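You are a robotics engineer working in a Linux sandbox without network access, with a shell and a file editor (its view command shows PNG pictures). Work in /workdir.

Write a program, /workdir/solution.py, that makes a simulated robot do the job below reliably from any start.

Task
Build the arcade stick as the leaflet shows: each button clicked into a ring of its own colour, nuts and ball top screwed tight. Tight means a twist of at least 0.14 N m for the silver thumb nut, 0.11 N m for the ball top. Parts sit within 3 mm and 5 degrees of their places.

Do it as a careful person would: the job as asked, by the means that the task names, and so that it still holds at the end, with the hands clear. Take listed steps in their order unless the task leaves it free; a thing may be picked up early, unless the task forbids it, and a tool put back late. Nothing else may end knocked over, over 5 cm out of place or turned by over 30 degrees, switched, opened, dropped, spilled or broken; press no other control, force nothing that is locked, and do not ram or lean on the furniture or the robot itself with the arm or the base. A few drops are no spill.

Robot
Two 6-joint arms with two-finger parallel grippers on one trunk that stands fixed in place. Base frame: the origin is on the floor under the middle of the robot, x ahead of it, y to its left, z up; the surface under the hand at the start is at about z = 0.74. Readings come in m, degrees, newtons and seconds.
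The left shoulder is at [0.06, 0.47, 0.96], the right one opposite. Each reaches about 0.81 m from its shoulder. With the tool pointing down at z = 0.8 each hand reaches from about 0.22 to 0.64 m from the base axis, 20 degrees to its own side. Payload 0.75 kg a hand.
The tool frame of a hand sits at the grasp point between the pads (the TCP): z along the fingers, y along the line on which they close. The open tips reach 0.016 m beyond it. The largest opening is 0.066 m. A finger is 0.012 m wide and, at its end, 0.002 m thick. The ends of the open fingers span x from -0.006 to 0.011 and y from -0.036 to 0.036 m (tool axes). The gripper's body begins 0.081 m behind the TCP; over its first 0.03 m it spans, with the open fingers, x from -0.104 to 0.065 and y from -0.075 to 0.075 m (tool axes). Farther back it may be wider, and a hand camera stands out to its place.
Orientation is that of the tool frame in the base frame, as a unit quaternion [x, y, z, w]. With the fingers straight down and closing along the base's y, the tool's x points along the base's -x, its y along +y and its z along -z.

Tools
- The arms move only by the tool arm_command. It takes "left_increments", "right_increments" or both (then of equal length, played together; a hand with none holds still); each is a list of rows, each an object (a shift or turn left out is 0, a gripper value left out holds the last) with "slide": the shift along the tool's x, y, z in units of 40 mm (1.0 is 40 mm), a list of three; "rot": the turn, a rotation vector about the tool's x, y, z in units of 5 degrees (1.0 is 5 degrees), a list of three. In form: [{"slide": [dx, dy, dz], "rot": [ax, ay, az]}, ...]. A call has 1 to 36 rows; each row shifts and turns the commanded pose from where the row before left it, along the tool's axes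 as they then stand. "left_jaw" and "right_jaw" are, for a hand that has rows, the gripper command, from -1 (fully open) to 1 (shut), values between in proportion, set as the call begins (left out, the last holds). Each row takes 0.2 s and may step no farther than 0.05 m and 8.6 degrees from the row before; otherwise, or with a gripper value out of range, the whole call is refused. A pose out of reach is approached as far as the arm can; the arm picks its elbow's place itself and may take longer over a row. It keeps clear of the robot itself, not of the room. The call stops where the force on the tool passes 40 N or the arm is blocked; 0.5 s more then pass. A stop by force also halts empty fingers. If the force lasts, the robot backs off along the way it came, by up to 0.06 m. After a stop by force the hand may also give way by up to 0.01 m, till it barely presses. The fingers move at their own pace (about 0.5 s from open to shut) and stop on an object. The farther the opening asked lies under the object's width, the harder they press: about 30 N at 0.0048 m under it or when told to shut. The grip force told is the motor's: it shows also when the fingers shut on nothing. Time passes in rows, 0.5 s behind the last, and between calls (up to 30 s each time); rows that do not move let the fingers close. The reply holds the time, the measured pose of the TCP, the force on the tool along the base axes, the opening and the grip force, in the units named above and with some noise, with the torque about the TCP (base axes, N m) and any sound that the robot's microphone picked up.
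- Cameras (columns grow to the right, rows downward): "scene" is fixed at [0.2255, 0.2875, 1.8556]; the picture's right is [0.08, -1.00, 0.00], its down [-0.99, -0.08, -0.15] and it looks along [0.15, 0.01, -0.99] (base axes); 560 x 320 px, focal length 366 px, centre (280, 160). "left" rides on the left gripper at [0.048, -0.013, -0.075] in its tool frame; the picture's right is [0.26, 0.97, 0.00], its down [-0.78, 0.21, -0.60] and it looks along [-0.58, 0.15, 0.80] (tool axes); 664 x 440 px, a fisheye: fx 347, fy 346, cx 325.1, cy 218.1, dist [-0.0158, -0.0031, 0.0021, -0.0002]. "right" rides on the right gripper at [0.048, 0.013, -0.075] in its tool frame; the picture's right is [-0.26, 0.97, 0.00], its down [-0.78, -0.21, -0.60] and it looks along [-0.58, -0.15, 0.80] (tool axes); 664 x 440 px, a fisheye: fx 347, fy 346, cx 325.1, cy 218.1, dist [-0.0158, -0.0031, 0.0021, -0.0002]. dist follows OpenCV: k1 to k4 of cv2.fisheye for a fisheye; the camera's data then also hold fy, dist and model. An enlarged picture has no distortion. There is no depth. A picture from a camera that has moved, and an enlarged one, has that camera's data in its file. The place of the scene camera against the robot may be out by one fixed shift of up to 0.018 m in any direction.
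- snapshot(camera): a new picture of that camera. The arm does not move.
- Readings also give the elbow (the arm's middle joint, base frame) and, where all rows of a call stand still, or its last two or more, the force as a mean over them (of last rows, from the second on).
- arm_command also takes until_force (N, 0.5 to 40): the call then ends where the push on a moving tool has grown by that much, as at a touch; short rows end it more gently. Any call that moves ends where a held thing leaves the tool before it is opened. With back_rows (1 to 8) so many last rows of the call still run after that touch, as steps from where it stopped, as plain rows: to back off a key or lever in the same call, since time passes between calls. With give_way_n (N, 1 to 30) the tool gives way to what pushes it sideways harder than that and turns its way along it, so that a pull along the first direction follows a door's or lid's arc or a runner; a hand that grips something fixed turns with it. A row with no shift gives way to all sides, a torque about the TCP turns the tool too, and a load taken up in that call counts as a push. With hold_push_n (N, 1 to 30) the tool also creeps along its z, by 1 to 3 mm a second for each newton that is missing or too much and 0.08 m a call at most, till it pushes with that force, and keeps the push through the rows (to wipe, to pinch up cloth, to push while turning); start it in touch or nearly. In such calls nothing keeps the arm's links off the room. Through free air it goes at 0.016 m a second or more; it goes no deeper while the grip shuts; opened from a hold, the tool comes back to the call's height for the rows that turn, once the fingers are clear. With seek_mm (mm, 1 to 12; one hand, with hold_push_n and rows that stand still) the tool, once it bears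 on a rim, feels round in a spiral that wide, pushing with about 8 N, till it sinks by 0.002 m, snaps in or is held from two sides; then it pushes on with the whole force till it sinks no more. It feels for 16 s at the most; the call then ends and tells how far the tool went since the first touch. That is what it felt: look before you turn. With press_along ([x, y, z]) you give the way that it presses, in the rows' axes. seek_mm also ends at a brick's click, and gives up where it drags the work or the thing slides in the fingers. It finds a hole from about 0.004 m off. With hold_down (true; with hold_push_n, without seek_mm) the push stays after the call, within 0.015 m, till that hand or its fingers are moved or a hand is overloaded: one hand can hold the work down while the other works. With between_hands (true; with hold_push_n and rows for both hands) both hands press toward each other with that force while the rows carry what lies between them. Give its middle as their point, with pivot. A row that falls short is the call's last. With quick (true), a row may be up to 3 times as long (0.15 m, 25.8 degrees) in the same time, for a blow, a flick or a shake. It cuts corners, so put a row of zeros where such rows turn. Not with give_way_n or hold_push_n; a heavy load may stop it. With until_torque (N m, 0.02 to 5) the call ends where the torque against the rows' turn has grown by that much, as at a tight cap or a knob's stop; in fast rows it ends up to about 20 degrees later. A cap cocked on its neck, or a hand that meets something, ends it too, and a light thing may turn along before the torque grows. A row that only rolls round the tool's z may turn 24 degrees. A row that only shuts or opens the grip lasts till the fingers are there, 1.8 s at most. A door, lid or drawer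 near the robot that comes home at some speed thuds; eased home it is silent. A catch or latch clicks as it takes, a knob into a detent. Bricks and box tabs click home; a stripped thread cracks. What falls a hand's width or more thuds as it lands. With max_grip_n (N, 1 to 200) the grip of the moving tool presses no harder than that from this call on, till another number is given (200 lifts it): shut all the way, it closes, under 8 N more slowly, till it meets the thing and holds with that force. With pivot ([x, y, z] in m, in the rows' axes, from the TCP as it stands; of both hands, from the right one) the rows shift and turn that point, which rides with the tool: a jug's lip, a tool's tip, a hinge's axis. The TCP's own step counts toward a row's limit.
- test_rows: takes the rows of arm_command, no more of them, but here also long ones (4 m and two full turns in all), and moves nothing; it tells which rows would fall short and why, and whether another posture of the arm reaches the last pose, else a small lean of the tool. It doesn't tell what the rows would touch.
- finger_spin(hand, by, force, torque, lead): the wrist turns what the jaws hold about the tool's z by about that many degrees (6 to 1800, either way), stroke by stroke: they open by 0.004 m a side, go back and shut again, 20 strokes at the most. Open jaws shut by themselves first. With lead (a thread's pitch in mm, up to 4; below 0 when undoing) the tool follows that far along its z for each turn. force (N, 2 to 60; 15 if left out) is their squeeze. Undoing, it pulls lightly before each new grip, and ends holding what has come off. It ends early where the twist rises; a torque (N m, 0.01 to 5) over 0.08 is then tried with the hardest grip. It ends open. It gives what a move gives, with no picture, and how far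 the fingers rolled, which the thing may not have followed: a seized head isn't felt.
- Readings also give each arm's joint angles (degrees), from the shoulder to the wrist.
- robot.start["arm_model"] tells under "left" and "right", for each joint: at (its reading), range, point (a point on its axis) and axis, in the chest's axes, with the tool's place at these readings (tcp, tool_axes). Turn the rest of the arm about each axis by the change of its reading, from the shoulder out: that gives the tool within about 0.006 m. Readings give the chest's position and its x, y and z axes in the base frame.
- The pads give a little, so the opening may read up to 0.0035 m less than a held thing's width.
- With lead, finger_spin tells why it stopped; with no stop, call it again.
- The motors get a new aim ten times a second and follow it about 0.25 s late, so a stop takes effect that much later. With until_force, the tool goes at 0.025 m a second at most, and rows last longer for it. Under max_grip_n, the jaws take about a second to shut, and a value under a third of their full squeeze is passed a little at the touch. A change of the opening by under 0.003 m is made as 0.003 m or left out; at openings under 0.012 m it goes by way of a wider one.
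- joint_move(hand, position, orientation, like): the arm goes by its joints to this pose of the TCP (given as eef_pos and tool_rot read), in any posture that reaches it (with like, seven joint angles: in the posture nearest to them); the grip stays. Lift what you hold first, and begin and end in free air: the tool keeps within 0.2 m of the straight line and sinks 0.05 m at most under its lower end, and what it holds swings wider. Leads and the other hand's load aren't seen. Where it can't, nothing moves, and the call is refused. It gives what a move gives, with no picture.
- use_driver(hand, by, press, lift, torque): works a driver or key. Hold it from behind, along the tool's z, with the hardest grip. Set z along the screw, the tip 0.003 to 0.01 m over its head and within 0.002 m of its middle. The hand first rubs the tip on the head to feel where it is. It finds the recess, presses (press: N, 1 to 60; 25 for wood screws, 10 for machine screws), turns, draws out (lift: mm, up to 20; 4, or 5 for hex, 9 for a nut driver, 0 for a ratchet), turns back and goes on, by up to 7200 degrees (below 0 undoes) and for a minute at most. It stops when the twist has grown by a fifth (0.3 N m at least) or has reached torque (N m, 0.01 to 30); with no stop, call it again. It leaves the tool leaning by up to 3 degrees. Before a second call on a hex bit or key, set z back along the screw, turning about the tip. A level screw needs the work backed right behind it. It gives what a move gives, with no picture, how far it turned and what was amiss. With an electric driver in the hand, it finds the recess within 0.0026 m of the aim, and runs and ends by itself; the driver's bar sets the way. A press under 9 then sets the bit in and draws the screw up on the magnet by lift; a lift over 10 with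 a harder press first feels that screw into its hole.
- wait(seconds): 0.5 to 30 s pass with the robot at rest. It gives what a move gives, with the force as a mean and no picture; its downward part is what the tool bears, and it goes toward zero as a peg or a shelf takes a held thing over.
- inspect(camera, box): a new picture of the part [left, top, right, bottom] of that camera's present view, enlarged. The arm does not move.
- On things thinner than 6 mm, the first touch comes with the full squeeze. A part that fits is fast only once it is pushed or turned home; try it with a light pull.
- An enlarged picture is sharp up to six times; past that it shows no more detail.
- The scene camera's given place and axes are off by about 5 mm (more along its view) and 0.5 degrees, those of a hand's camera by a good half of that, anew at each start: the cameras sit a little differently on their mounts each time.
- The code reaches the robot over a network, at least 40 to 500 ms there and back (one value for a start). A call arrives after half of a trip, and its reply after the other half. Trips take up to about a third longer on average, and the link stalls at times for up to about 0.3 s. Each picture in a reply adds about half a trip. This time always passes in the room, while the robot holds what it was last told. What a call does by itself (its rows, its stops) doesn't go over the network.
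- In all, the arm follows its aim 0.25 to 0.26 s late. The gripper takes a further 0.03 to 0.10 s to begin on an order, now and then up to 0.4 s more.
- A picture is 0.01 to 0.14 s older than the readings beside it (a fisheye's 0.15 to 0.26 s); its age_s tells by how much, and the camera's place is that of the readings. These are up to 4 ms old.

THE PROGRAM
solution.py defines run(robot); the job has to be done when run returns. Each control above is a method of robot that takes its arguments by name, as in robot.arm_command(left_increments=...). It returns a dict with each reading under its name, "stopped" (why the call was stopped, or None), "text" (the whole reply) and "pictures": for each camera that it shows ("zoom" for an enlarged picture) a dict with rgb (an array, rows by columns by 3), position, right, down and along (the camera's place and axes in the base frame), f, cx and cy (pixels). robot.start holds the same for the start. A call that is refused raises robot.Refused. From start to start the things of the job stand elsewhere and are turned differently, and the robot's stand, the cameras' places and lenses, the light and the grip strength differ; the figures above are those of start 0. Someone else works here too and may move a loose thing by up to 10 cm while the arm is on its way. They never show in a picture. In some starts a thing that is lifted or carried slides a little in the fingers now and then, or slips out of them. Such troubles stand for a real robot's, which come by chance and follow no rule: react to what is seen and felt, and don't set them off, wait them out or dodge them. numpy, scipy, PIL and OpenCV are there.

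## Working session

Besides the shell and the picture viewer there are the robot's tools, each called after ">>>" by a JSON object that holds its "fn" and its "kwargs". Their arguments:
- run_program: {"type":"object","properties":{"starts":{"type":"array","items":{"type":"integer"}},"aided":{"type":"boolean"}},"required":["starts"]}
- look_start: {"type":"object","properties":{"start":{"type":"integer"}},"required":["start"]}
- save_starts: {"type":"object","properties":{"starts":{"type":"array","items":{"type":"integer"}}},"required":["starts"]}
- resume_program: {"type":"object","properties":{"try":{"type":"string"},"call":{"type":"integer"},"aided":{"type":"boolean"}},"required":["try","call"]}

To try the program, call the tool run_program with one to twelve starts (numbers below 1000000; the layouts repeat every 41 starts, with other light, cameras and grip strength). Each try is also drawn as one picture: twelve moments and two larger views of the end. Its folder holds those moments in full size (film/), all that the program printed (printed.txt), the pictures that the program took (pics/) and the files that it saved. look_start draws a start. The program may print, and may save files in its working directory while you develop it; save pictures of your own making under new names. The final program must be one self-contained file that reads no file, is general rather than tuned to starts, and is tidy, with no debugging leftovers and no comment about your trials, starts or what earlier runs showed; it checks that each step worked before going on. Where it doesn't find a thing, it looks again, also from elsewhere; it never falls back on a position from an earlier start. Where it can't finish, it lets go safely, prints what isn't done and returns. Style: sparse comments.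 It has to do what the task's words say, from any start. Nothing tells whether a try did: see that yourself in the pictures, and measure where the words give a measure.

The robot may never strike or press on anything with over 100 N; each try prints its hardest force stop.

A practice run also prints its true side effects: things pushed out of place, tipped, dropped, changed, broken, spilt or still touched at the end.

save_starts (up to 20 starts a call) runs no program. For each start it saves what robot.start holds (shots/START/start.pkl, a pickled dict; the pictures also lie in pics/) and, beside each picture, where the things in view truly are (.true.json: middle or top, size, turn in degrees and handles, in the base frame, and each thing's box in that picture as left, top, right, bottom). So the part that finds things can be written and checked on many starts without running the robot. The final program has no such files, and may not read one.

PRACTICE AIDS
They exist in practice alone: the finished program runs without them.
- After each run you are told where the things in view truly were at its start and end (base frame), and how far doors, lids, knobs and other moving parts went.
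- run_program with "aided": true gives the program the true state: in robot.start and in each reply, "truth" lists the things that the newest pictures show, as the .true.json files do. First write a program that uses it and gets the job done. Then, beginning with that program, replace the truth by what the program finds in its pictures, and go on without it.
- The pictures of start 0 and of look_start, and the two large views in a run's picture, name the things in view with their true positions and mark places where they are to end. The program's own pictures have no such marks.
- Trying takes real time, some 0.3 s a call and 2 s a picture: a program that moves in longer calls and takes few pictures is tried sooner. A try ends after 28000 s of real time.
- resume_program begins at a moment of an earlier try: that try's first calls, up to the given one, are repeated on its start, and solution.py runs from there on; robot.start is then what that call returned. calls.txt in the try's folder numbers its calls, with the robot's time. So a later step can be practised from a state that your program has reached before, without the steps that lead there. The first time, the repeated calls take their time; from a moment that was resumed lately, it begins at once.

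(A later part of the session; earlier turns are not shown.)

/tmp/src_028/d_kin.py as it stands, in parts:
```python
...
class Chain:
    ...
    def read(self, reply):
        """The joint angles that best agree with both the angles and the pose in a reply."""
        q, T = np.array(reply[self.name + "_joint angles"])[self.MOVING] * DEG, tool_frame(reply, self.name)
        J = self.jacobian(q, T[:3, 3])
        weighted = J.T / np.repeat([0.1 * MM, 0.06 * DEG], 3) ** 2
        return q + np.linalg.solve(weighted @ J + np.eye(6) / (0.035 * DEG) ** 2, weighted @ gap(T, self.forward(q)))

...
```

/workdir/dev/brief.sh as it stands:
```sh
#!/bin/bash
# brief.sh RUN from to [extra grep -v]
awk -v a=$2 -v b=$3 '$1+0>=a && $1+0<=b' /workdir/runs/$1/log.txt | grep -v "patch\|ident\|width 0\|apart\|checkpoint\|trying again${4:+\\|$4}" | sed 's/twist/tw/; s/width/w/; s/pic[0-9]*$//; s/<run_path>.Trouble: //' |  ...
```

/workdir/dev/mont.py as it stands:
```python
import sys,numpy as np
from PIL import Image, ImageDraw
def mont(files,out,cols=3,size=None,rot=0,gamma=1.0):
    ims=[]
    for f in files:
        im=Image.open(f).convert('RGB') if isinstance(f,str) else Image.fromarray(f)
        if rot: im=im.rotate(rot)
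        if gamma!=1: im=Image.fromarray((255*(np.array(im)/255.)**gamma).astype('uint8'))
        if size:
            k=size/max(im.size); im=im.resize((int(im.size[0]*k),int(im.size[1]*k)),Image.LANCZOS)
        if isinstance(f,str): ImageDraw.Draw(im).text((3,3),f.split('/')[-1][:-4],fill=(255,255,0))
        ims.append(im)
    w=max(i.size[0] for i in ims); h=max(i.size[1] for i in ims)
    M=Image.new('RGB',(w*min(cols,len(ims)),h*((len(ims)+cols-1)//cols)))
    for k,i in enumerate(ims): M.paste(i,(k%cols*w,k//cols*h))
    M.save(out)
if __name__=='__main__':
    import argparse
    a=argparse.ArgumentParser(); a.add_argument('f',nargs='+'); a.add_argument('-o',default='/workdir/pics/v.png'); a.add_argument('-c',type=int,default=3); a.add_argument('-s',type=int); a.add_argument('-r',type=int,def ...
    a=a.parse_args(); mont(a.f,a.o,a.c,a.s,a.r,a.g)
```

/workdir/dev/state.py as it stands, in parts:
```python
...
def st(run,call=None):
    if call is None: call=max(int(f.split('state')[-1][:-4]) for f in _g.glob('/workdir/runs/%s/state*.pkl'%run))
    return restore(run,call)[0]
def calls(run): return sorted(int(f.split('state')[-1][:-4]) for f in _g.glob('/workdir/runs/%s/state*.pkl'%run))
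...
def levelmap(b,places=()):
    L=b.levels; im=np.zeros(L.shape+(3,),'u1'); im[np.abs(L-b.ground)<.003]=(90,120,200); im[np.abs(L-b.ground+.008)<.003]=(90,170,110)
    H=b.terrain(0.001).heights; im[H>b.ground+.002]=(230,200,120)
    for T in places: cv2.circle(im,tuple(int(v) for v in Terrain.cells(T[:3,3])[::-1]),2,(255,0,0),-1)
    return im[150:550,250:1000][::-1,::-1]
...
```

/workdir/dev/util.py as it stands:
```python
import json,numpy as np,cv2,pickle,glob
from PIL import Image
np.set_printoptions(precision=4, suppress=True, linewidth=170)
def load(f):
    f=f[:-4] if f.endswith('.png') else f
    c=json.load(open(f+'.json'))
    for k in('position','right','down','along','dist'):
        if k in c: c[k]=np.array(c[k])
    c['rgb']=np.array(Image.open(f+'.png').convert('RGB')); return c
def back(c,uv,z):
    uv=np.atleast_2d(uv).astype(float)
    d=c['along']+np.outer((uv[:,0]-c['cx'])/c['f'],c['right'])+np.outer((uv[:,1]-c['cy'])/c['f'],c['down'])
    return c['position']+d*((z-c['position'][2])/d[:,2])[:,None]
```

```bash
cd /workdir; dev/brief.sh 028_start6 1452 1530 "width" | cut -c1-130 | head -30; awk '$1>=1339 && $1<=1349' runs/028_start6/log.txt | cut -c1-110; for r in runs/028_start*; do echo $r $(awk '/===== the washer/{f=1} /===== the sleeve/{f=0} f&&/ sink /{l=$0} f&&/ tap /{n++} END{sub(/.*sink/,"",l); print n, l}' $r/log.txt); done;  dev/brief.sh 028_start9 130 240 "width\|hoist" | cut -c1-130 | head -50
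```

```text
1452  grip washer 0.60/227 [ 0. -0. -0. -0. -0.1 -0. ]
1452  track left 0.87/168 [-0. -0. -0.1 -0. 0. 0. ]
1454  tap [-0. -0.] [0.2773 0.1685]
    4 sinks -> [ 2.   0.1 25.4 -0.3 -0.5  0.3] 9.6
1462  tap [-0. -0.] [0.0664 0.3326]
    7 sinks -> [ 1.1 -0.3 -5.1 -0.3 -0.1  0.2] 1.9
1473  track left 0.82/176 [-0.2 -0.2 0.5 -0. 0. -0.1]
1474  measure washer 0.78/246 [ 0.2 0.1 -0.6 0. -0. 0. ]
1474  ===== the sleeve at (0, 78) mm in the case
1474  route sleeve right [ 0. -20. 0.] [ 0.595 -0.109 0.748] [ 0.338 -0. 0.747] relay 49 6.333
1477  measure sleeve 0.81/334 [ 1.7 0.1 -0.8 0.1 0.3 -0.1]
1483  grasp [ 0.5 0.4 -1.3 0.6 0.5 -0.4] opening 0.0268 lift -0.2
1486  grip sleeve 0.59/249 [ 0. -0.1 -1. -0. 1.1 0. ]
1488  grip sleeve 0.49/259 [-0.3 -0.3 0.9 1. -0.6 0. ]
1494  route sleeve left [0. 0. 0.] [ 0.338 -0.001 0.747] [0.437 0.255 0.806] 9.175e-10
1497  measure sleeve 0.82/332 [ 0.4 -0.2 -0.2 -0.1 0.1 0. ]
1501  grasp [ 0.3 -0.1 -0.7 -0. 0.1 -0.1] opening 0.0268 lift 1.8
1504  grip sleeve 0.54/247 [ 0.6 -1.2 -0.8 -0.2 0.4 0. ]
1506  grip sleeve 0.46/240 [-0.1 -0.1 -0.5 -0.2 1. 0. ]
1506  track left 0.90/209 [ 0.2 -0.2 0.7 0. 0. 0.1]
1507  grip sleeve 0.47/237 [ 0. -0.1 -0.2 -0.2 0.3 0. ]
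1507  track left 0.90/210 [-0. -0. -0. 0. 0. 0.]
1509  grip sleeve 0.46/238 [ 0.1 -0.1 -0.1 -0.2 -0.2 -0. ]
1509  track left 0.88/190 [-0. 0.3 0. -0. 0. 0. ]
1511  tap [-0. -0.] [-0.1137 0.1403]
    6 sinks -> [ 4.  -2.  25.7 -0.4 -1.  -0.3] 9.8
1521  tap [-0. -0.] [0.0951 1.1801]
    3 sinks -> [ 0.3  1.  28.   0.  -0.4 -0.2] 14.3
1528  tap [-0. -0.3] [-1.1448 0.787 ]
1339 2066s tap [-0. -0.] [0.2362 0.5647]
1339 2066s    sink [ 1.3 -0.  41.9 -0.1 -0.5 -0.4] 0.6
1340 2068s    sink [-0.1  1.1 35.   0.3  0.3 -0.5] 1.8
1341 2069s    sink [-0.8  1.6 33.3  0.4  0.5 -0.5] 2.7
1342 2070s    sink [ 1.1 -0.2 29.6 -0.2 -0.3  0.4] 1.7
1343 2072s    sink [ 1.9 -0.3 24.5 -0.2 -0.4  0.4] 4.6
1344 2074s    sink [ 1.8 -0.5 21.6 -0.4 -0.6  0.5] 9.7
1349 2078s tap [-0. -0.] [-0.465  0.28 ]
1349 2078s    sink [ 0.5 -0.3 26.2 -0.6 -0.7  0.2] 0.7
runs/028_start10 1 [ 3.4 -1.8 -1.4 -0.2 -0.5 -0. ] 7.2
runs/028_start13 1 [ 1.2 -0.4 -4.7 -0.3 -0.2 -0.1] 2.2
runs/028_start14
runs/028_start15 1 [ 1.6 -0. 0.4 -0. -0.5 0. ] 16
runs/028_start16 1 [ 4.2 -0.7 -2.4 -0.4 -1.1 -0. ] 13.4
runs/028_start17 1 [ 1.8 -0.8 -1.4 0.1 -0.4 0.2] 15.2
runs/028_start19
runs/028_start4 7 [ 0.3 -1.1 -6.4 -0.3 -0.1 -0.2] 4.9
runs/028_start5 1 [ 1. 0.1 -0.2 -0.5 -0.1 0.3] 9.2
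runs/028_start6 14 [ 1.1 -0.3 -5.1 -0.3 -0.1 0.2] 1.9
runs/028_start7 1 [ 1.5 1.4 -2.4 0. -0.4 0.7] 8.5
runs/028_start9 1 [-0.4 0.4 -5. 0.1 -0.2 0.4] 1.2
133  grasp [-0.3 -0.1 0.7 -0. -0.1 -0. ] opening 0.046 lift -0.2
134  drag 31 [0.594 0.121 0.77 ] [0.554 0.402 0.77 ] 0.6377 0.5
135  dragged [ 0.6 -2.2 -0.9 0.2 0. -0.3] 0.0338
139  route weight left [0. 0. 0.] [0.555 0.395 0.747] [0.412 0.131 0.753] 1.172
141  measure weight 0.80/234 [ 0.6 -1.3 1. -0.2 0.1 -0.5]
146  grasp [ 0.3 0.8 -0.8 -0. 0.1 0. ] opening 0.046 lift 0.9
149  grip weight 0.59/189 [-0.2 0.3 -0.7 -0.1 0.4 -0.9]
151  grip weight 0.58/184 [ 0.1 1.5 -0.3 -0.8 0.4 -0.5]
151  track left 0.77/151 [ 0. -0.3 -0.2 -0. 0. 0.2]
153  grip weight 0.58/192 [ 0.1 -0.5 -0.3 1.1 -0.4 0.2]
155  grip weight 0.60/192 [ 0.2 -0.7 -1.3 0. -0.2 0.2]
159  tap [-0. -0.] [ 0.3746 -0.8172]
    5 sinks -> [ 0.8 -0.4  0.2 -0.1 -0.1  0. ] 8.5
169  track left 0.53/395 [ 0.6 -0.7 0.6 -0. 0. -0.1]
170  measure weight 0.55/234 [ 0. 0.4 3.6 2.1 -0.2 -0. ]
170  TROUBLE the weight is not on its seat
176  track left 0.80/807 [-0.3 1. -0.2 0. 0. 0. ]
176  route weight left [0. 0. 0.] [0.412 0.131 0.757] [0.412 0.131 0.753] 2.204
178  measure weight 0.58/234 [ 0.6 0.9 -1.4 -0.1 0.1 0.1]
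184  grasp [-0.1 -0.9 0.9 -0. 0.2 -0.1] opening 0.046 lift 0.9
187  grip weight 0.60/181 [-0.2 0.4 -2.2 -2.3 -0.2 0. ]
189  grip weight 0.64/180 [ 0.4 0.5 -0.8 -1.2 0.3 -0.5]
189  track left 0.79/174 [-0.3 -0.1 -0.8 0. 0. 0.1]
191  grip weight 0.55/181 [ 0. -0.3 -0.6 -0.6 -0.1 0.2]
193  grip weight 0.59/185 [ 0.3 -1.9 -1.3 0.4 -0. 0.5]
194  tap [-0. -0.] [0.2968 0.3717]
    3 sinks -> [ 0.6  0.5  0.8 -0.  -0.1 -0.1] 14.1
202  track left 0.52/422 [ 0.2 -0.4 0.1 -0. 0. -0.1]
203  measure weight 0.63/234 [ 0. 1.3 2.8 -0.2 -0. 0. ]
203  ===== the lever unit at (0, 78) mm in the case
203  route lever unit left [0. 0. 0.] [0.565 0.519 0.745] [0.446 0.248 0.753] 0.08357
205  measure lever unit 0.58/554 [ 0.1 -0.1 1.8 -0.2 0. 0.2]
208  measure lever unit 0.50/547 [ 0.2 0.4 0.4 -0. -0. 0. ]
215  grasp [-0.1 0.2 0.4 0.1 0.2 -0.1] opening 0.064 lift -1.5
218  grip lever unit 0.43/545 [ 2. -0.7 -0.1 -0.5 -0.8 0. ]
220  grip lever unit 0.46/545 [ 0.3 -0.1 -0.1 0.7 -0.5 0.2]
220  track left 0.51/460 [-0.3 0.6 -0.1 -0. 0. 0.1]
222  grip lever unit 0.42/546 [ 0.1 0.3 0.3 0.5 -0.1 -0. ]
222  track left 0.51/451 [ 0. -0.2 -0.1 -0. 0. -0. ]
224  grip lever unit 0.42/545 [-0.4 0.1 0.4 -1. 0.5 -0.2]
224  track left 0.50/439 [ 0. 0.3 0.2 0.1 -0. -0. ]
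227  tap [-0. -0.] [-0.7202 0.1247]
    5 sinks -> [-0.5  0.2  9.2 -1.   0.9 -0.2] 8.5
234  tap [ 0.6 -0. ] [0.5345 0.2958]
```

```bash
cd /workdir; for r in runs/028_start*; do echo $r $(awk '/===== the lever/{exit} / sink /{s=$0; f=1} f&&/measure weight/{sub(/.*sink/,"",s); l=$0; sub(/.*measure weight/,"",l); sub(/pic.*/,"",l); print s, "|", l, ";"; f=0}' $r/log.txt); done | cut -c1-220;  for r in runs/028_start* runs/026_start*; do echo $r $(awk '/===== the sleeve/{f=1} /===== the ball/{f=0} f&&/ sink /{l=$0} f&&/ tap /{n++; if(l){sub(/.*sink *\[/,"",l); split(l,a," "); printf "%s ", a[3]}} END{sub(/.*sink/,"",l); print "|", n, l}' $r/log.txt); done | cut -c1-160
```

```text
runs/028_start10 [ 0.7 0.1 -0. 0. -0.1 0.1] 7.6 | 0.62/234 [ 0.1 0.3 0.1 0.3 -0.3 0.1] ; [ 0. -0. -0.5 -0.1 -0. 0. ] 12.1 | 0.75/234 [ 0.1 -0. 0.7 0.9 -0.2 0.2] ;
runs/028_start13 [ 0.6 -1.2 0.6 -0.5 -0.2 -0.3] 8.4 | 0.63/234 [-2.2 0.8 -1.2 0.2 0. -0.5] ; [-0.1 -0.4 0.6 -0.2 -0.2 0. ] 11.7 | 0.62/234 [-0.1 0.7 1.2 1.2 -0.2 0. ] ;
runs/028_start14 [ 0.6 -0.3 0.3 0.1 -0. -0.2] 7.1 | 0.74/234 [ 2. 0.7 0.2 -0.3 0.3 -0.1] ; [ 0.6 -0.3 0.6 -0.2 0.1 0.2] 8.7 | 0.70/234 [ 1.1 -1.1 0.4 0.2 -0.1 -0. ] ;
runs/028_start15 [-0.6 0.1 -0.2 0.1 0.3 0. ] 14.7 | 0.59/234 [-0.5 0.4 1. 0.1 0.8 -0. ] ; [ 0.1 0.1 -0.1 0.3 -0.2 0.1] 12.4 | 0.71/234 [ 0.4 0.2 1.3 1.3 -0.2 0.1] ;
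runs/028_start16 [ 1.1 -0.4 -0.4 -0.2 -0.2 -0.1] 12.6 | 0.78/234 [-0.9 2.1 0.6 0.1 -0. 0. ] ; [ 0.1 -0.2 -0.5 0.1 -0.1 -0.1] 13.6 | 0.72/234 [ 0.3 -1. -1.8 -1.3 -0.1 -0. ] ;
runs/028_start17 [ 0.9 -0.7 -0.3 -0.2 0. 0.2] 13.7 | 0.62/234 [ 1.7 -0.5 1.1 -0.2 -0. 0.2] ; [ 0.8 1.6 2.8 0.7 0.1 -0.2] 9.2 | 0.74/234 [ 0.5 0. 1. 0.7 -0.1 0.2] ;
runs/028_start19 [-0.1 -0.2 1. -0.2 -0.1 -0.3] 9.2 | 0.70/234 [-0.3 0.4 2.4 0.6 -0.1 -0.1] ; [ 0.5 -0.8 -1.4 0.2 0.1 -0.1] 9.6 | 0.78/234 [ 1.1 -1. 0.3 0.5 -0.2 -0. ] ;
runs/028_start4 [ 0.5 -0.4 0. -0.2 -0.2 0.2] 10.3 | 0.73/234 [ 0.6 1.2 -0.3 -0.2 0.5 -0.3] ; [ 0.6 -1.2 -0.9 -0.6 -0.3 -0.2] 9.9 | 0.70/234 [ 0.6 -0.8 -0. 0.3 -0.1 -0.2] ;
runs/028_start5 [ 0.3 0.7 0.7 0. -0. 0.4] 8.3 | 0.57/234 [-0.5 0.4 -0. -0.2 0. -0.6] ; [ 0.6 -0.6 -0.6 0.1 0.1 -0.2] 12 | 0.75/234 [ 0.8 -0.7 -0. 0.4 -0. -0.2] ;
runs/028_start6 [ 0.8 -0.9 0.2 -0.3 -0. -0.2] 12 | 0.58/234 [-0.5 1.1 0.1 0.1 0.3 -0.3] ; [-0.6 0.7 0.4 0.3 0.3 0.2] 10 | 0.70/234 [-0.1 0.4 0. -0.3 -0. 0.1] ;
runs/028_start7 [ 0.5 -0.4 0.5 -0.1 -0.1 -0. ] 9.7 | 0.66/234 [ 1.3 1. 0.1 0.1 -0.2 0. ] ; [-0.4 1.1 -0.8 0.1 -0.1 0.1] 10.3 | 0.63/234 [-0.2 -1.2 -2.1 -1. 0.1 0. ] ;
runs/028_start9 [ 0.7 -0.7 -0.1 -0.4 0.1 -0. ] 9.7 | 0.85/234 [ 0.7 -0.4 0.1 -0.7 0.1 -0.1] ; [ 0.8 -0.4 0.2 -0.1 -0.1 0. ] 8.5 | 0.55/234 [ 0. 0.4 3.6 2.1 -0.2 -0. ] ; [ 0.6 0.5 0.8 -0. -0.1 -0.1] 14.1 | 0.63/234 [ 0. 1
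runs/028_start10 | 1 [ 1.8 -0.7 -1.6 0.1 -0.2 -0.3] 12.5
runs/028_start13 | 1 [ 0.1 -0.4 -2.9 -0.2 -0. 0.2] 9.9
runs/028_start14 |
runs/028_start15 | 1 [ 1.6 -0. -2. -0. -0.1 0.1] 12.9
runs/028_start16 | 1 [ 0.6 -0.8 -2.3 -0.1 -0.1 -0. ] 11.4
runs/028_start17 | 1 [ 2.3 -2.7 -2. -0.1 -0.6 0.3] 7.3
runs/028_start19 |
runs/028_start4 | 1 [ 0.5 -1.4 -2.4 -0.2 -0.3 -0.1] 9.5
runs/028_start5 | 1 [ 1.1 0.7 -1.4 -0. 0. -0. ] 9
runs/028_start6 25.7 28. 28. 27.8 | 5 [ 1.1 0.4 -3. -0.2 -0.2 -0.2] 11.2
runs/028_start7 | 1 [ 1.3 -0.2 -2.8 0.3 -0.2 0.2] 12.3
runs/028_start9 | 1 [ 1.3 0.4 -1.8 0. -0.3 0.1] 9.3
runs/026_start1 | 1 [ 2.5 0.2 -2.7 0. -0.4 0.2] 7.7
runs/026_start11 26.7 | 2 [ 1.4 -0.6 -2.5 -0.2 -0.2 -0.1] 11
runs/026_start12 | 1 [-0.1 -1.2 -1.7 -0.4 -0.2 -0.2] 6.2
runs/026_start13 | 1 [-0.5 0.5 -2.2 0.1 0. 0. ] 5.1
runs/026_start14 |
runs/026_start18 |
runs/026_start2 | 1 [ 1.5 -0.5 -1.7 -0. -0.5 -0.6] 7.4
runs/026_start3 | 1 [ 0.3 -0.6 -2. -0.3 -0.3 0.1] 9.3
runs/026_start5 |
runs/026_start8 | 1 [ 0. -0.1 -3.6 0.1 -0. 0.2] 5.7
```

```bash
cd /workdir; for r in runs/028_start* runs/026_start*; do echo $r; grep -h "route washer\|TROUBLE.*washer" $r/log.txt | cut -c1-125 | head -5; done | sed 's/<run_path>.Trouble: //; s/runs.//' | head -90
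```

```text
028_start10
1102 1838s route washer left [  0. -20.   0.] [0.572 0.076 0.758] [0.44  0.355 0.809] 3.403
028_start13
1309 1703s route washer right [  0. -10.   0.] [ 0.577 -0.121  0.758] [ 0.274 -0.002  0.739] relay 49 11.73
1333 1734s route washer left [0. 0. 0.] [ 0.275 -0.001  0.739] [0.446 0.156 0.809] 6
1349 1759s route washer left [0. 0. 0.] [ 0.274 -0.002  0.739] [0.447 0.156 0.809] 6.005
1363 1777s TROUBLE something is in the fingers' way at the washer
1369 1785s route washer left [0. 0. 0.] [ 0.274 -0.002  0.739] [0.447 0.156 0.809] 6.006
028_start14
1316 1939s route washer right [  0. -40.   0.] [ 0.567 -0.132  0.757] [0.438 0.147 0.809] 10.03
1360 2091s route washer right [0. 0. 0.] [ 0.495 -0.153  0.747] [ 0.321 -0.081  0.747] relay 49 28.61
1365 2101s TROUBLE the washer is not where it was
1537 2408s TROUBLE no washer was found
1708 2722s TROUBLE no washer was found
028_start15
1197 1649s route washer left [  0. -20.   0.] [0.572 0.079 0.757] [0.443 0.356 0.808] 3.341
028_start16
1104 1606s route washer left [  0. -20.   0.] [0.578 0.078 0.754] [0.443 0.356 0.805] 3.584
028_start17
1134 1678s route washer left [  0. -20.   0.] [0.569 0.074 0.756] [0.442 0.354 0.808] 3.341
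028_start19
028_start4
1186 1484s route washer right [  0. -10.   0.] [ 0.576 -0.12   0.759] [ 0.264 -0.003  0.74 ] relay 49 11.71
1209 1514s route washer left [0. 0. 0.] [ 0.265 -0.002  0.74 ] [0.444 0.157 0.81 ] 6
028_start5
1192 1439s route washer left [  0. -20.   0.] [0.574 0.082 0.758] [0.442 0.357 0.809] 3.342
028_start6
1290 1990s route washer right [  0. -30.   0.] [ 0.568 -0.022  0.758] [ 0.322 -0.     0.747] relay 49 14
1313 2028s route washer left [0. 0. 0.] [0.323 0.003 0.747] [0.438 0.255 0.809] 6
1421 2156s TROUBLE the washer did not go in
1433 2177s route washer left [0. 0. 0.] [ 0.321 -0.001  0.747] [0.438 0.255 0.809] 6
028_start7
1197 1515s route washer left [  0. -20.   0.] [0.518 0.028 0.757] [0.389 0.305 0.808] 3.344
028_start9
1322 2188s route washer right [  0. -30.   0.] [ 0.574 -0.032  0.758] [ 0.328 -0.006  0.747] relay 49 14
1343 2227s route washer left [0. 0. 0.] [ 0.329 -0.004  0.747] [0.448 0.247 0.809] 6
026_start1
1162 1632s route washer left [  0. -10.   0.] [0.577 0.132 0.754] [0.444 0.409 0.806] 2.267
026_start11
1510 2177s route washer right [  0. -20.   0.] [ 0.567 -0.073  0.758] [0.32  0.071 0.747] relay 49 12.36
1532 2216s route washer left [0. 0. 0.] [0.321 0.07  0.747] [0.441 0.2   0.809] 6.021
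026_start12
1297 1986s route washer right [  0. -40.   0.] [ 0.566 -0.124  0.757] [0.437 0.151 0.809] 10.5
026_start13
1814 2156s route washer right [  0. -10.   0.] [ 0.577 -0.121  0.758] [0.33  0.034 0.747] relay 49 11.77
1834 2184s route washer left [0. 0. 0.] [0.33  0.035 0.747] [0.449 0.156 0.809] 6.006
026_start14
026_start18
1222 1702s route washer left [  0. -30.   0.] [0.621 0.078 0.758] [0.491 0.355 0.808] 5.646
1254 1752s TROUBLE the washer cannot be brought to its place
1266 1771s TROUBLE the washer cannot be brought to its place
1278 1790s TROUBLE the washer cannot be brought to its place
1290 1809s TROUBLE the washer cannot be brought to its place
026_start2
1188 1499s route washer left [  0. -20.   0.] [0.571 0.078 0.757] [0.443 0.356 0.808] 3.335
026_start3
1329 1838s route washer right [  0. -10.   0.] [ 0.572 -0.121  0.759] [ 0.261 -0.002  0.74 ] relay 49 11.54
1350 1870s route washer left [0. 0. 0.] [ 0.262 -0.003  0.74 ] [0.442 0.155 0.81 ] 6
026_start5
026_start8
1232 1711s route washer right [  0. -10.   0.] [ 0.522 -0.076  0.758] [ 0.3   -0.041  0.747] relay 49 10.65
1249 1739s route washer left [0. 0. 0.] [ 0.301 -0.041  0.747] [0.392 0.203 0.809] 6.001
```

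```bash
cd /workdir; cat > /tmp/lm.py <<'E'
exec(open('/workdir/dev/state.py').read())
ims=[]
for run in ('028_start13','028_start19'):
    b=st(run,[c for c in calls(run) if c<1310][-1]); ims.append(levelmap(b)[130:330,150:600]); print(run,b.site[:3,3].round(3))
im=cv2.resize(np.vstack(ims),None,fx=2,fy=2,interpolation=cv2.INTER_NEAREST); cv2.imwrite('/workdir/pics/v.png',im[...,::-1])
E
python3 /tmp/lm.py
```

```text
028_start13 [0.446 0.08  0.749]
028_start19 [0.436 0.232 0.748]
```

View /workdir/pics/v.png

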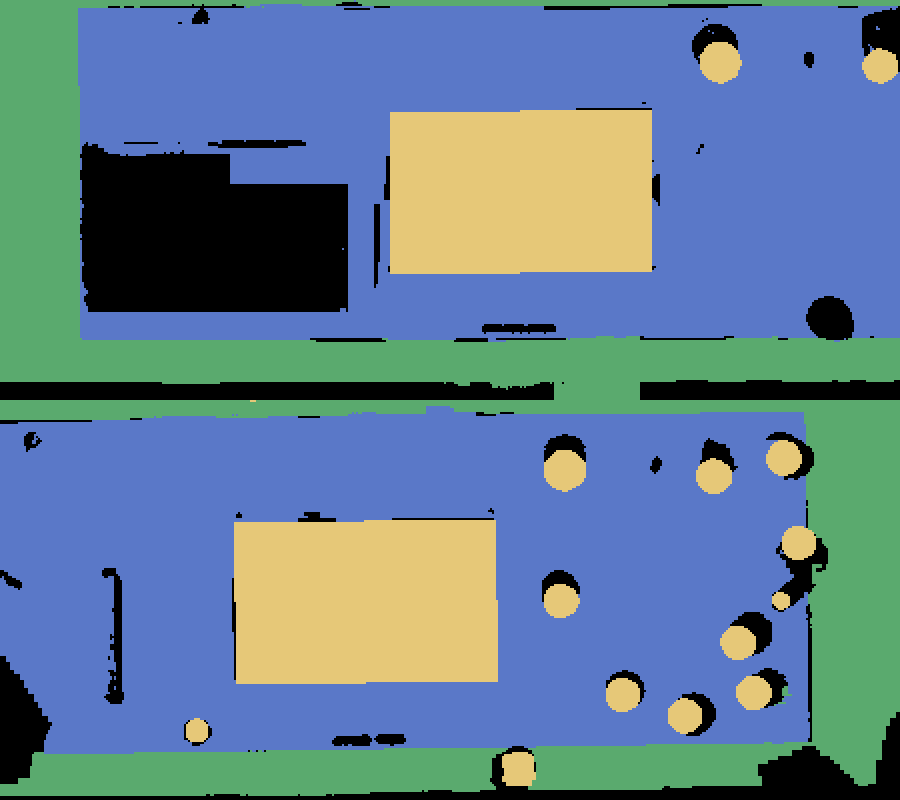

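```bash
cd /workdir; grep -H "TROUBLE" runs/02[3-8]_start*/log.txt | sed 's/<run_path>.Trouble: //; s/runs.//; s/.log.txt:/ /' | awk '{r=$1; $1=$2=$3=$4=""; k[$0]=k[$0]" "substr(r,2,2)"/"substr(r,10)} END{for(m in k) print m ":" k[m]}' | cut -c1-200 | sort; grep -H "left the\|leaves\|slip" runs/02[3-8]_start*/log.txt | grep -v TROUBLE | cut -c1-220 | head; cat dev/sub.py
```

```text
    a button did not click in: 26/12 26/12
    a nut is upside down: 28/19 28/19 28/19 28/19 28/19
    a pose is out of reach: 28/14 28/4
    no ball top was found: 26/13 26/13 26/13
    no washer was found: 28/14 28/14 28/14 28/14 28/14 28/14
    something is in the fingers' way at the nut: 26/14 26/14 26/14 26/14 26/14 26/14 26/14 26/14 28/13 28/13 28/14
    something is in the fingers' way at the washer: 28/13
    the ball top did not go in: 26/13 26/13
    the ball top does not show in its place: 26/13 26/13 26/13
    the ball top is not where it was: 23/0 23/0 23/0 23/0 23/0 23/0 23/0 28/15
    the board cannot be brought to its place: 26/5 26/5 26/5 26/5 26/5 26/5 26/5 26/5
    the button is not where it was: 26/3 28/15 28/16 28/5
    the fingers missed the ball top: 23/0
    the fingers missed the nut: 26/11
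    the left arm was stopped on its way: stopped in row 5 (left hand): the arm was blocked; the commanded pose is now the measured one: 26/18
    the left arm was stopped on its way: stopped in row 6 (left hand): the arm was blocked; the commanded pose is now the measured one: 23/3
    the left arm was stopped on its way: stopped in row 6 (left hand): the held thing left the tool; the commanded pose is now the measured one: 25/8
    the left arm was stopped: stopped in row 2 (left hand): the force on the tool passed its limit at 45 N (the readings are from after the stop); the commanded pose is now the measured one: 28/13
    the lever unit cannot be brought to its place: 26/18
    the lever unit is not where it was: 26/2
    the lever unit shows in two places: 26/18
    the nut cannot be brought to its place: 23/3 23/3 23/3 23/3 23/3 23/3 23/3 23/3 28/19 28/19 28/19 28/19 28/19
    the nut does not show in its place: 26/13 26/13
    the nut is not where it was: 26/11 26/14 26/14 28/19 28/19 28/7
    the right arm was stopped on its way: stopped in row 8 (right hand): the held thing left the tool; the commanded pose is now the measured one: 28/19
    the right arm was stopped on its way: stopped in row 9 (right hand): the held thing left the tool; the commanded pose is now the measured one: 26/2
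    the sleeve is not where it was: 25/5 26/12
    the washer cannot be brought to its place: 25/3 25/3 25/3 25/3 25/3 25/3 25/3 25/3 26/18 26/18 26/18 26/18 26/18 26/18 26/18
    the washer could not be lined up: 25/12
    the washer did not go in: 28/6
    the washer is not where it was: 28/14
    the weight cannot be brought to its place: 23/8 23/8 23/8 23/8 23/8 23/8 23/8 23/8 25/13 25/13 25/13 25/13 25/13 25/13 25/13 25/18 25/18 25/18 25/18 25/18 25/18 25/18 25/18 26/18 26/18 26/18
    the weight did not go in: 25/3 26/3
    the weight is not on its seat: 25/6 26/13 26/13 26/13 26/13 26/3 28/9
    the weight is not where it was: 23/3 23/3 25/13 26/8 28/4
runs/025_start8/log.txt: 165  276s    > arm_command {'stopped': 'stopped in row 6 (left hand): the held thing left the tool; the commanded pose is now the measured one', 'stopped in row 6 (left hand)': 'the held thing le
runs/025_start8/log.txt:the left arm was stopped on its way: stopped in row 6 (left hand): the held thing left the tool; the commanded pose is now the measured one; trying again
runs/026_start2/log.txt:1009 1268s    > arm_command {'stopped': 'stopped in row 9 (right hand): the held thing left the tool; the commanded pose is now the measured one', 'stopped in row 9 (right hand)': 'the held thing 
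runs/026_start2/log.txt:the right arm was stopped on its way: stopped in row 9 (right hand): the held thing left the tool; the commanded pose is now the measured one; trying again
runs/026_start8/log.txt: 140  212s    > arm_command {'stopped': 'stopped in row 12 (left hand): the held thing left the tool; the commanded pose is now the measured one', 'stopped in row 12 (left hand)': 'the held thing 
runs/028_start19/log.txt: 582  813s    > arm_command {'stopped': 'stopped in row 8 (right hand): the held thing left the tool; the commanded pose is now the measured one'}
runs/028_start19/log.txt:the right arm was stopped on its way: stopped in row 8 (right hand): the held thing left the tool; the commanded pose is now the measured one; trying again
runs/028_start4/log.txt: 117  179s    > arm_command {'stopped': 'stopped in row 10 (left hand): the held thing left the tool; the commanded pose is now the measured one'}
runs/028_start4/log.txt: 142  216s    > arm_command {'stopped': 'stopped in row 15 (left hand): the held thing left the tool; the commanded pose is now the measured one'}
def sub(f,*pairs):
    f='/workdir/src/'+[x for x in __import__('os').listdir('/workdir/src') if x.startswith(f)][0]; s=open(f).read()
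    for a,b in pairs:
        assert a in s,(f,a)
        s=s.replace(a,b)
    open(f,'w').write(s)
def cut(f,a,b):
    s=open('/workdir/src/'+[x for x in __import__('os').listdir('/workdir/src') if x.startswith(f)][0]).read(); i=s.index(a); return s[i:s.index(b,i)]
```

```bash
cd /workdir; dev/brief.sh 028_start4 105 160 "width\|hoist" | cut -c1-125 | head -32; dev/brief.sh 026_start2 995 1040 "width\|hoist" | cut -c1-125 | head -20;  dev/brief.sh 025_start8 150 185 "width" | cut -c1-125 | head -20
```

```text
105  track left 0.53/234 [ 0.1 -0.3 -0.4 0.1 0. -0. ]
106  measure board 0.60/689 [ 0. -0.4 -0.2 -0.2 0.7 0.7]
106  ===== the weight at (-33, -40) mm in the case
106  route drag [18. 0. 0.] [0. 0. 0.0126] [0.602 0.145 0.748] 4.681
108  measure weight 0.73/234 [ 0.6 1.2 -0.3 -0.2 0.5 -0.3]
115  grasp [ 0.2 -0.2 -0.2 -0.3 -0.4 0.2] opening 0.046 lift 1.2
116  drag 27 [0.598 0.145 0.771] [0.548 0.378 0.771] 0.6327 0.5
117  > arm_command {'stopped': 'stopped in row 10 (left hand): the held thing left the tool; the commanded pose is 
117  dragged [ 40.1 -138.1 1.2 -0.1 0.1 0.1] 0
121  route drag [0. 0. 0.] [0. 0. 0.01] [0.592 0.241 0.749] 2.177
123  measure weight 0.22/234 [ -4.9 -7.1 0.4 0. -0. -11.6]
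125  TROUBLE the weight is not where it was
131  track left 0.81/851 [ 0.1 -0.5 -0.7 0.1 -0. 0. ]
131  route drag [-12. 0. 0.] [0. 0. 0.0118] [0.605 0.182 0.748] 4.179
133  measure weight 0.64/234 [-0.4 -0.7 -0.5 0.1 -0.1 -0. ]
140  grasp [-0.2 -0.6 1. 0.1 -0.1 0.1] opening 0.046 lift 1.2
141  drag 21 [0.603 0.184 0.771] [0.551 0.378 0.771] 0.6133 0.5
142  > arm_command {'stopped': 'stopped in row 15 (left hand): the held thing left the tool; the commanded pose is 
142  dragged [ 18.6 -63.9 10.8 -0.1 -0.8 -1. ] 0
146  route weight left [0. 0. 0.] [0.571 0.311 0.758] [0.411 0.04 0.754] 6.805
148  measure weight 0.69/234 [ -0.1 -30.5 -10.1 -0.1 0.1 -1.1]
151  measure weight 0.68/234 [-0. -0.7 -0.4 0.1 0.1 0.1]
158  grasp [-0.6 0.1 -1.2 0.3 -0.4 -0.1] opening 0.046 lift 0.8
995  press 16 19.1 [ 0.4 0.8 0.6 0.3 -0. -0.2]
996  > arm_command {'heard': 'snap'}
996  press 21 26 [ 0. 1.1 0.5 0.4 0.1 -0.2]
998  ===== the button at (25, -60) mm in the case
998  route button right [0. 0. 0.] [ 0.344 -0.108 0.743] [ 0.268 -0.055 0.738] relay 49 3.008
1001  measure button 0.72/246 [ 1.3 1.2 2.9 0.2 -0.2 0. ]
1005  grasp [ 0.4 0.3 -0.3 0.2 -0.2 0. ] opening 0.045 lift 0.8
1008  grip button 0.57/228 [ 0.2 0.3 -0.2 0.4 1. -0. ]
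1009  > arm_command {'stopped': 'stopped in row 9 (right hand): the held thing left the tool; the commanded pose is
1009  TROUBLE the right arm was stopped on its way: stopped in row 9 (right hand): the held thing left the tool; th
1016  track left 0.77/758 [ 0. 0.3 0.1 0. 0. -0.1]
1016  route button right [ 0. 45. 0.] [ 0.459 -0.175 0.752] [ 0.268 -0.043 0.738] relay 105 9.995
1019  measure button 0.57/262 [-0.4 1.3 -0. -0.5 -0. -0. ]
1027  grasp [-0.5 -0.3 -1.1 -0.6 0.1 -0.3] opening 0.045 lift 0.1
1030  grip button 0.42/222 [0.3 0.4 0.5 0.5 0. 0.2]
1032  grip button 0.49/219 [-0.4 -0.7 -0.4 -2.1 1.3 0. ]
1038  route button left [0. 0. 0.] [ 0.271 -0.038 0.738] [0.468 0.219 0.79 ] 0.02887
150  track left 0.53/294 [ 0. 0.3 0.4 -0. 0.1 0.2]
151  measure weight 0.75/166 [ 0.6 1.2 -0.4 3.6 0.5 -0.6]
151  ===== the lever unit at (0, 78) mm in the case
151  route lever unit left [0. 0. 0.] [0.493 0.456 0.746] [0.391 0.204 0.753] 0.05992
153  measure lever unit 0.56/553 [ 0.8 0.2 0.1 -0. 0.2 -0. ]
156  measure lever unit 0.44/549 [ 0.2 0.3 -0.1 0.3 -0.3 0.2]
161  grasp [-0.4 0.8 0.2 -0. -0.1 0.2] opening 0.064 lift 1.6
164  grip lever unit 0.43/547 [ 0.3 0.1 -0.1 -0.3 0.5 -0.5]
165  > arm_command {'stopped': 'stopped in row 6 (left hand): the held thing left the tool; the commanded pose is n
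165  TROUBLE the left arm was stopped on its way: stopped in row 6 (left hand): the held thing left the tool; the c
171  track left 0.67/724 [-0.2 -0.8 0.1 -0. -0. -0. ]
174  survey left [0.1 0.32 0. ] left 293 []
174  route lever unit left [0. 0. 0.] [0.494 0.457 0.745] [0.391 0.203 0.753] 0.6316
176  measure lever unit 0.53/551 [-0.7 0.5 1.2 0.2 0.1 -0.1]
179  measure lever unit 0.48/549 [ 0.4 -0.1 0.5 0.1 0.1 0.1]
185  grasp [-0.1 -0.3 0.9 0. 0.2 -0.4] opening 0.064 lift 1.4
```

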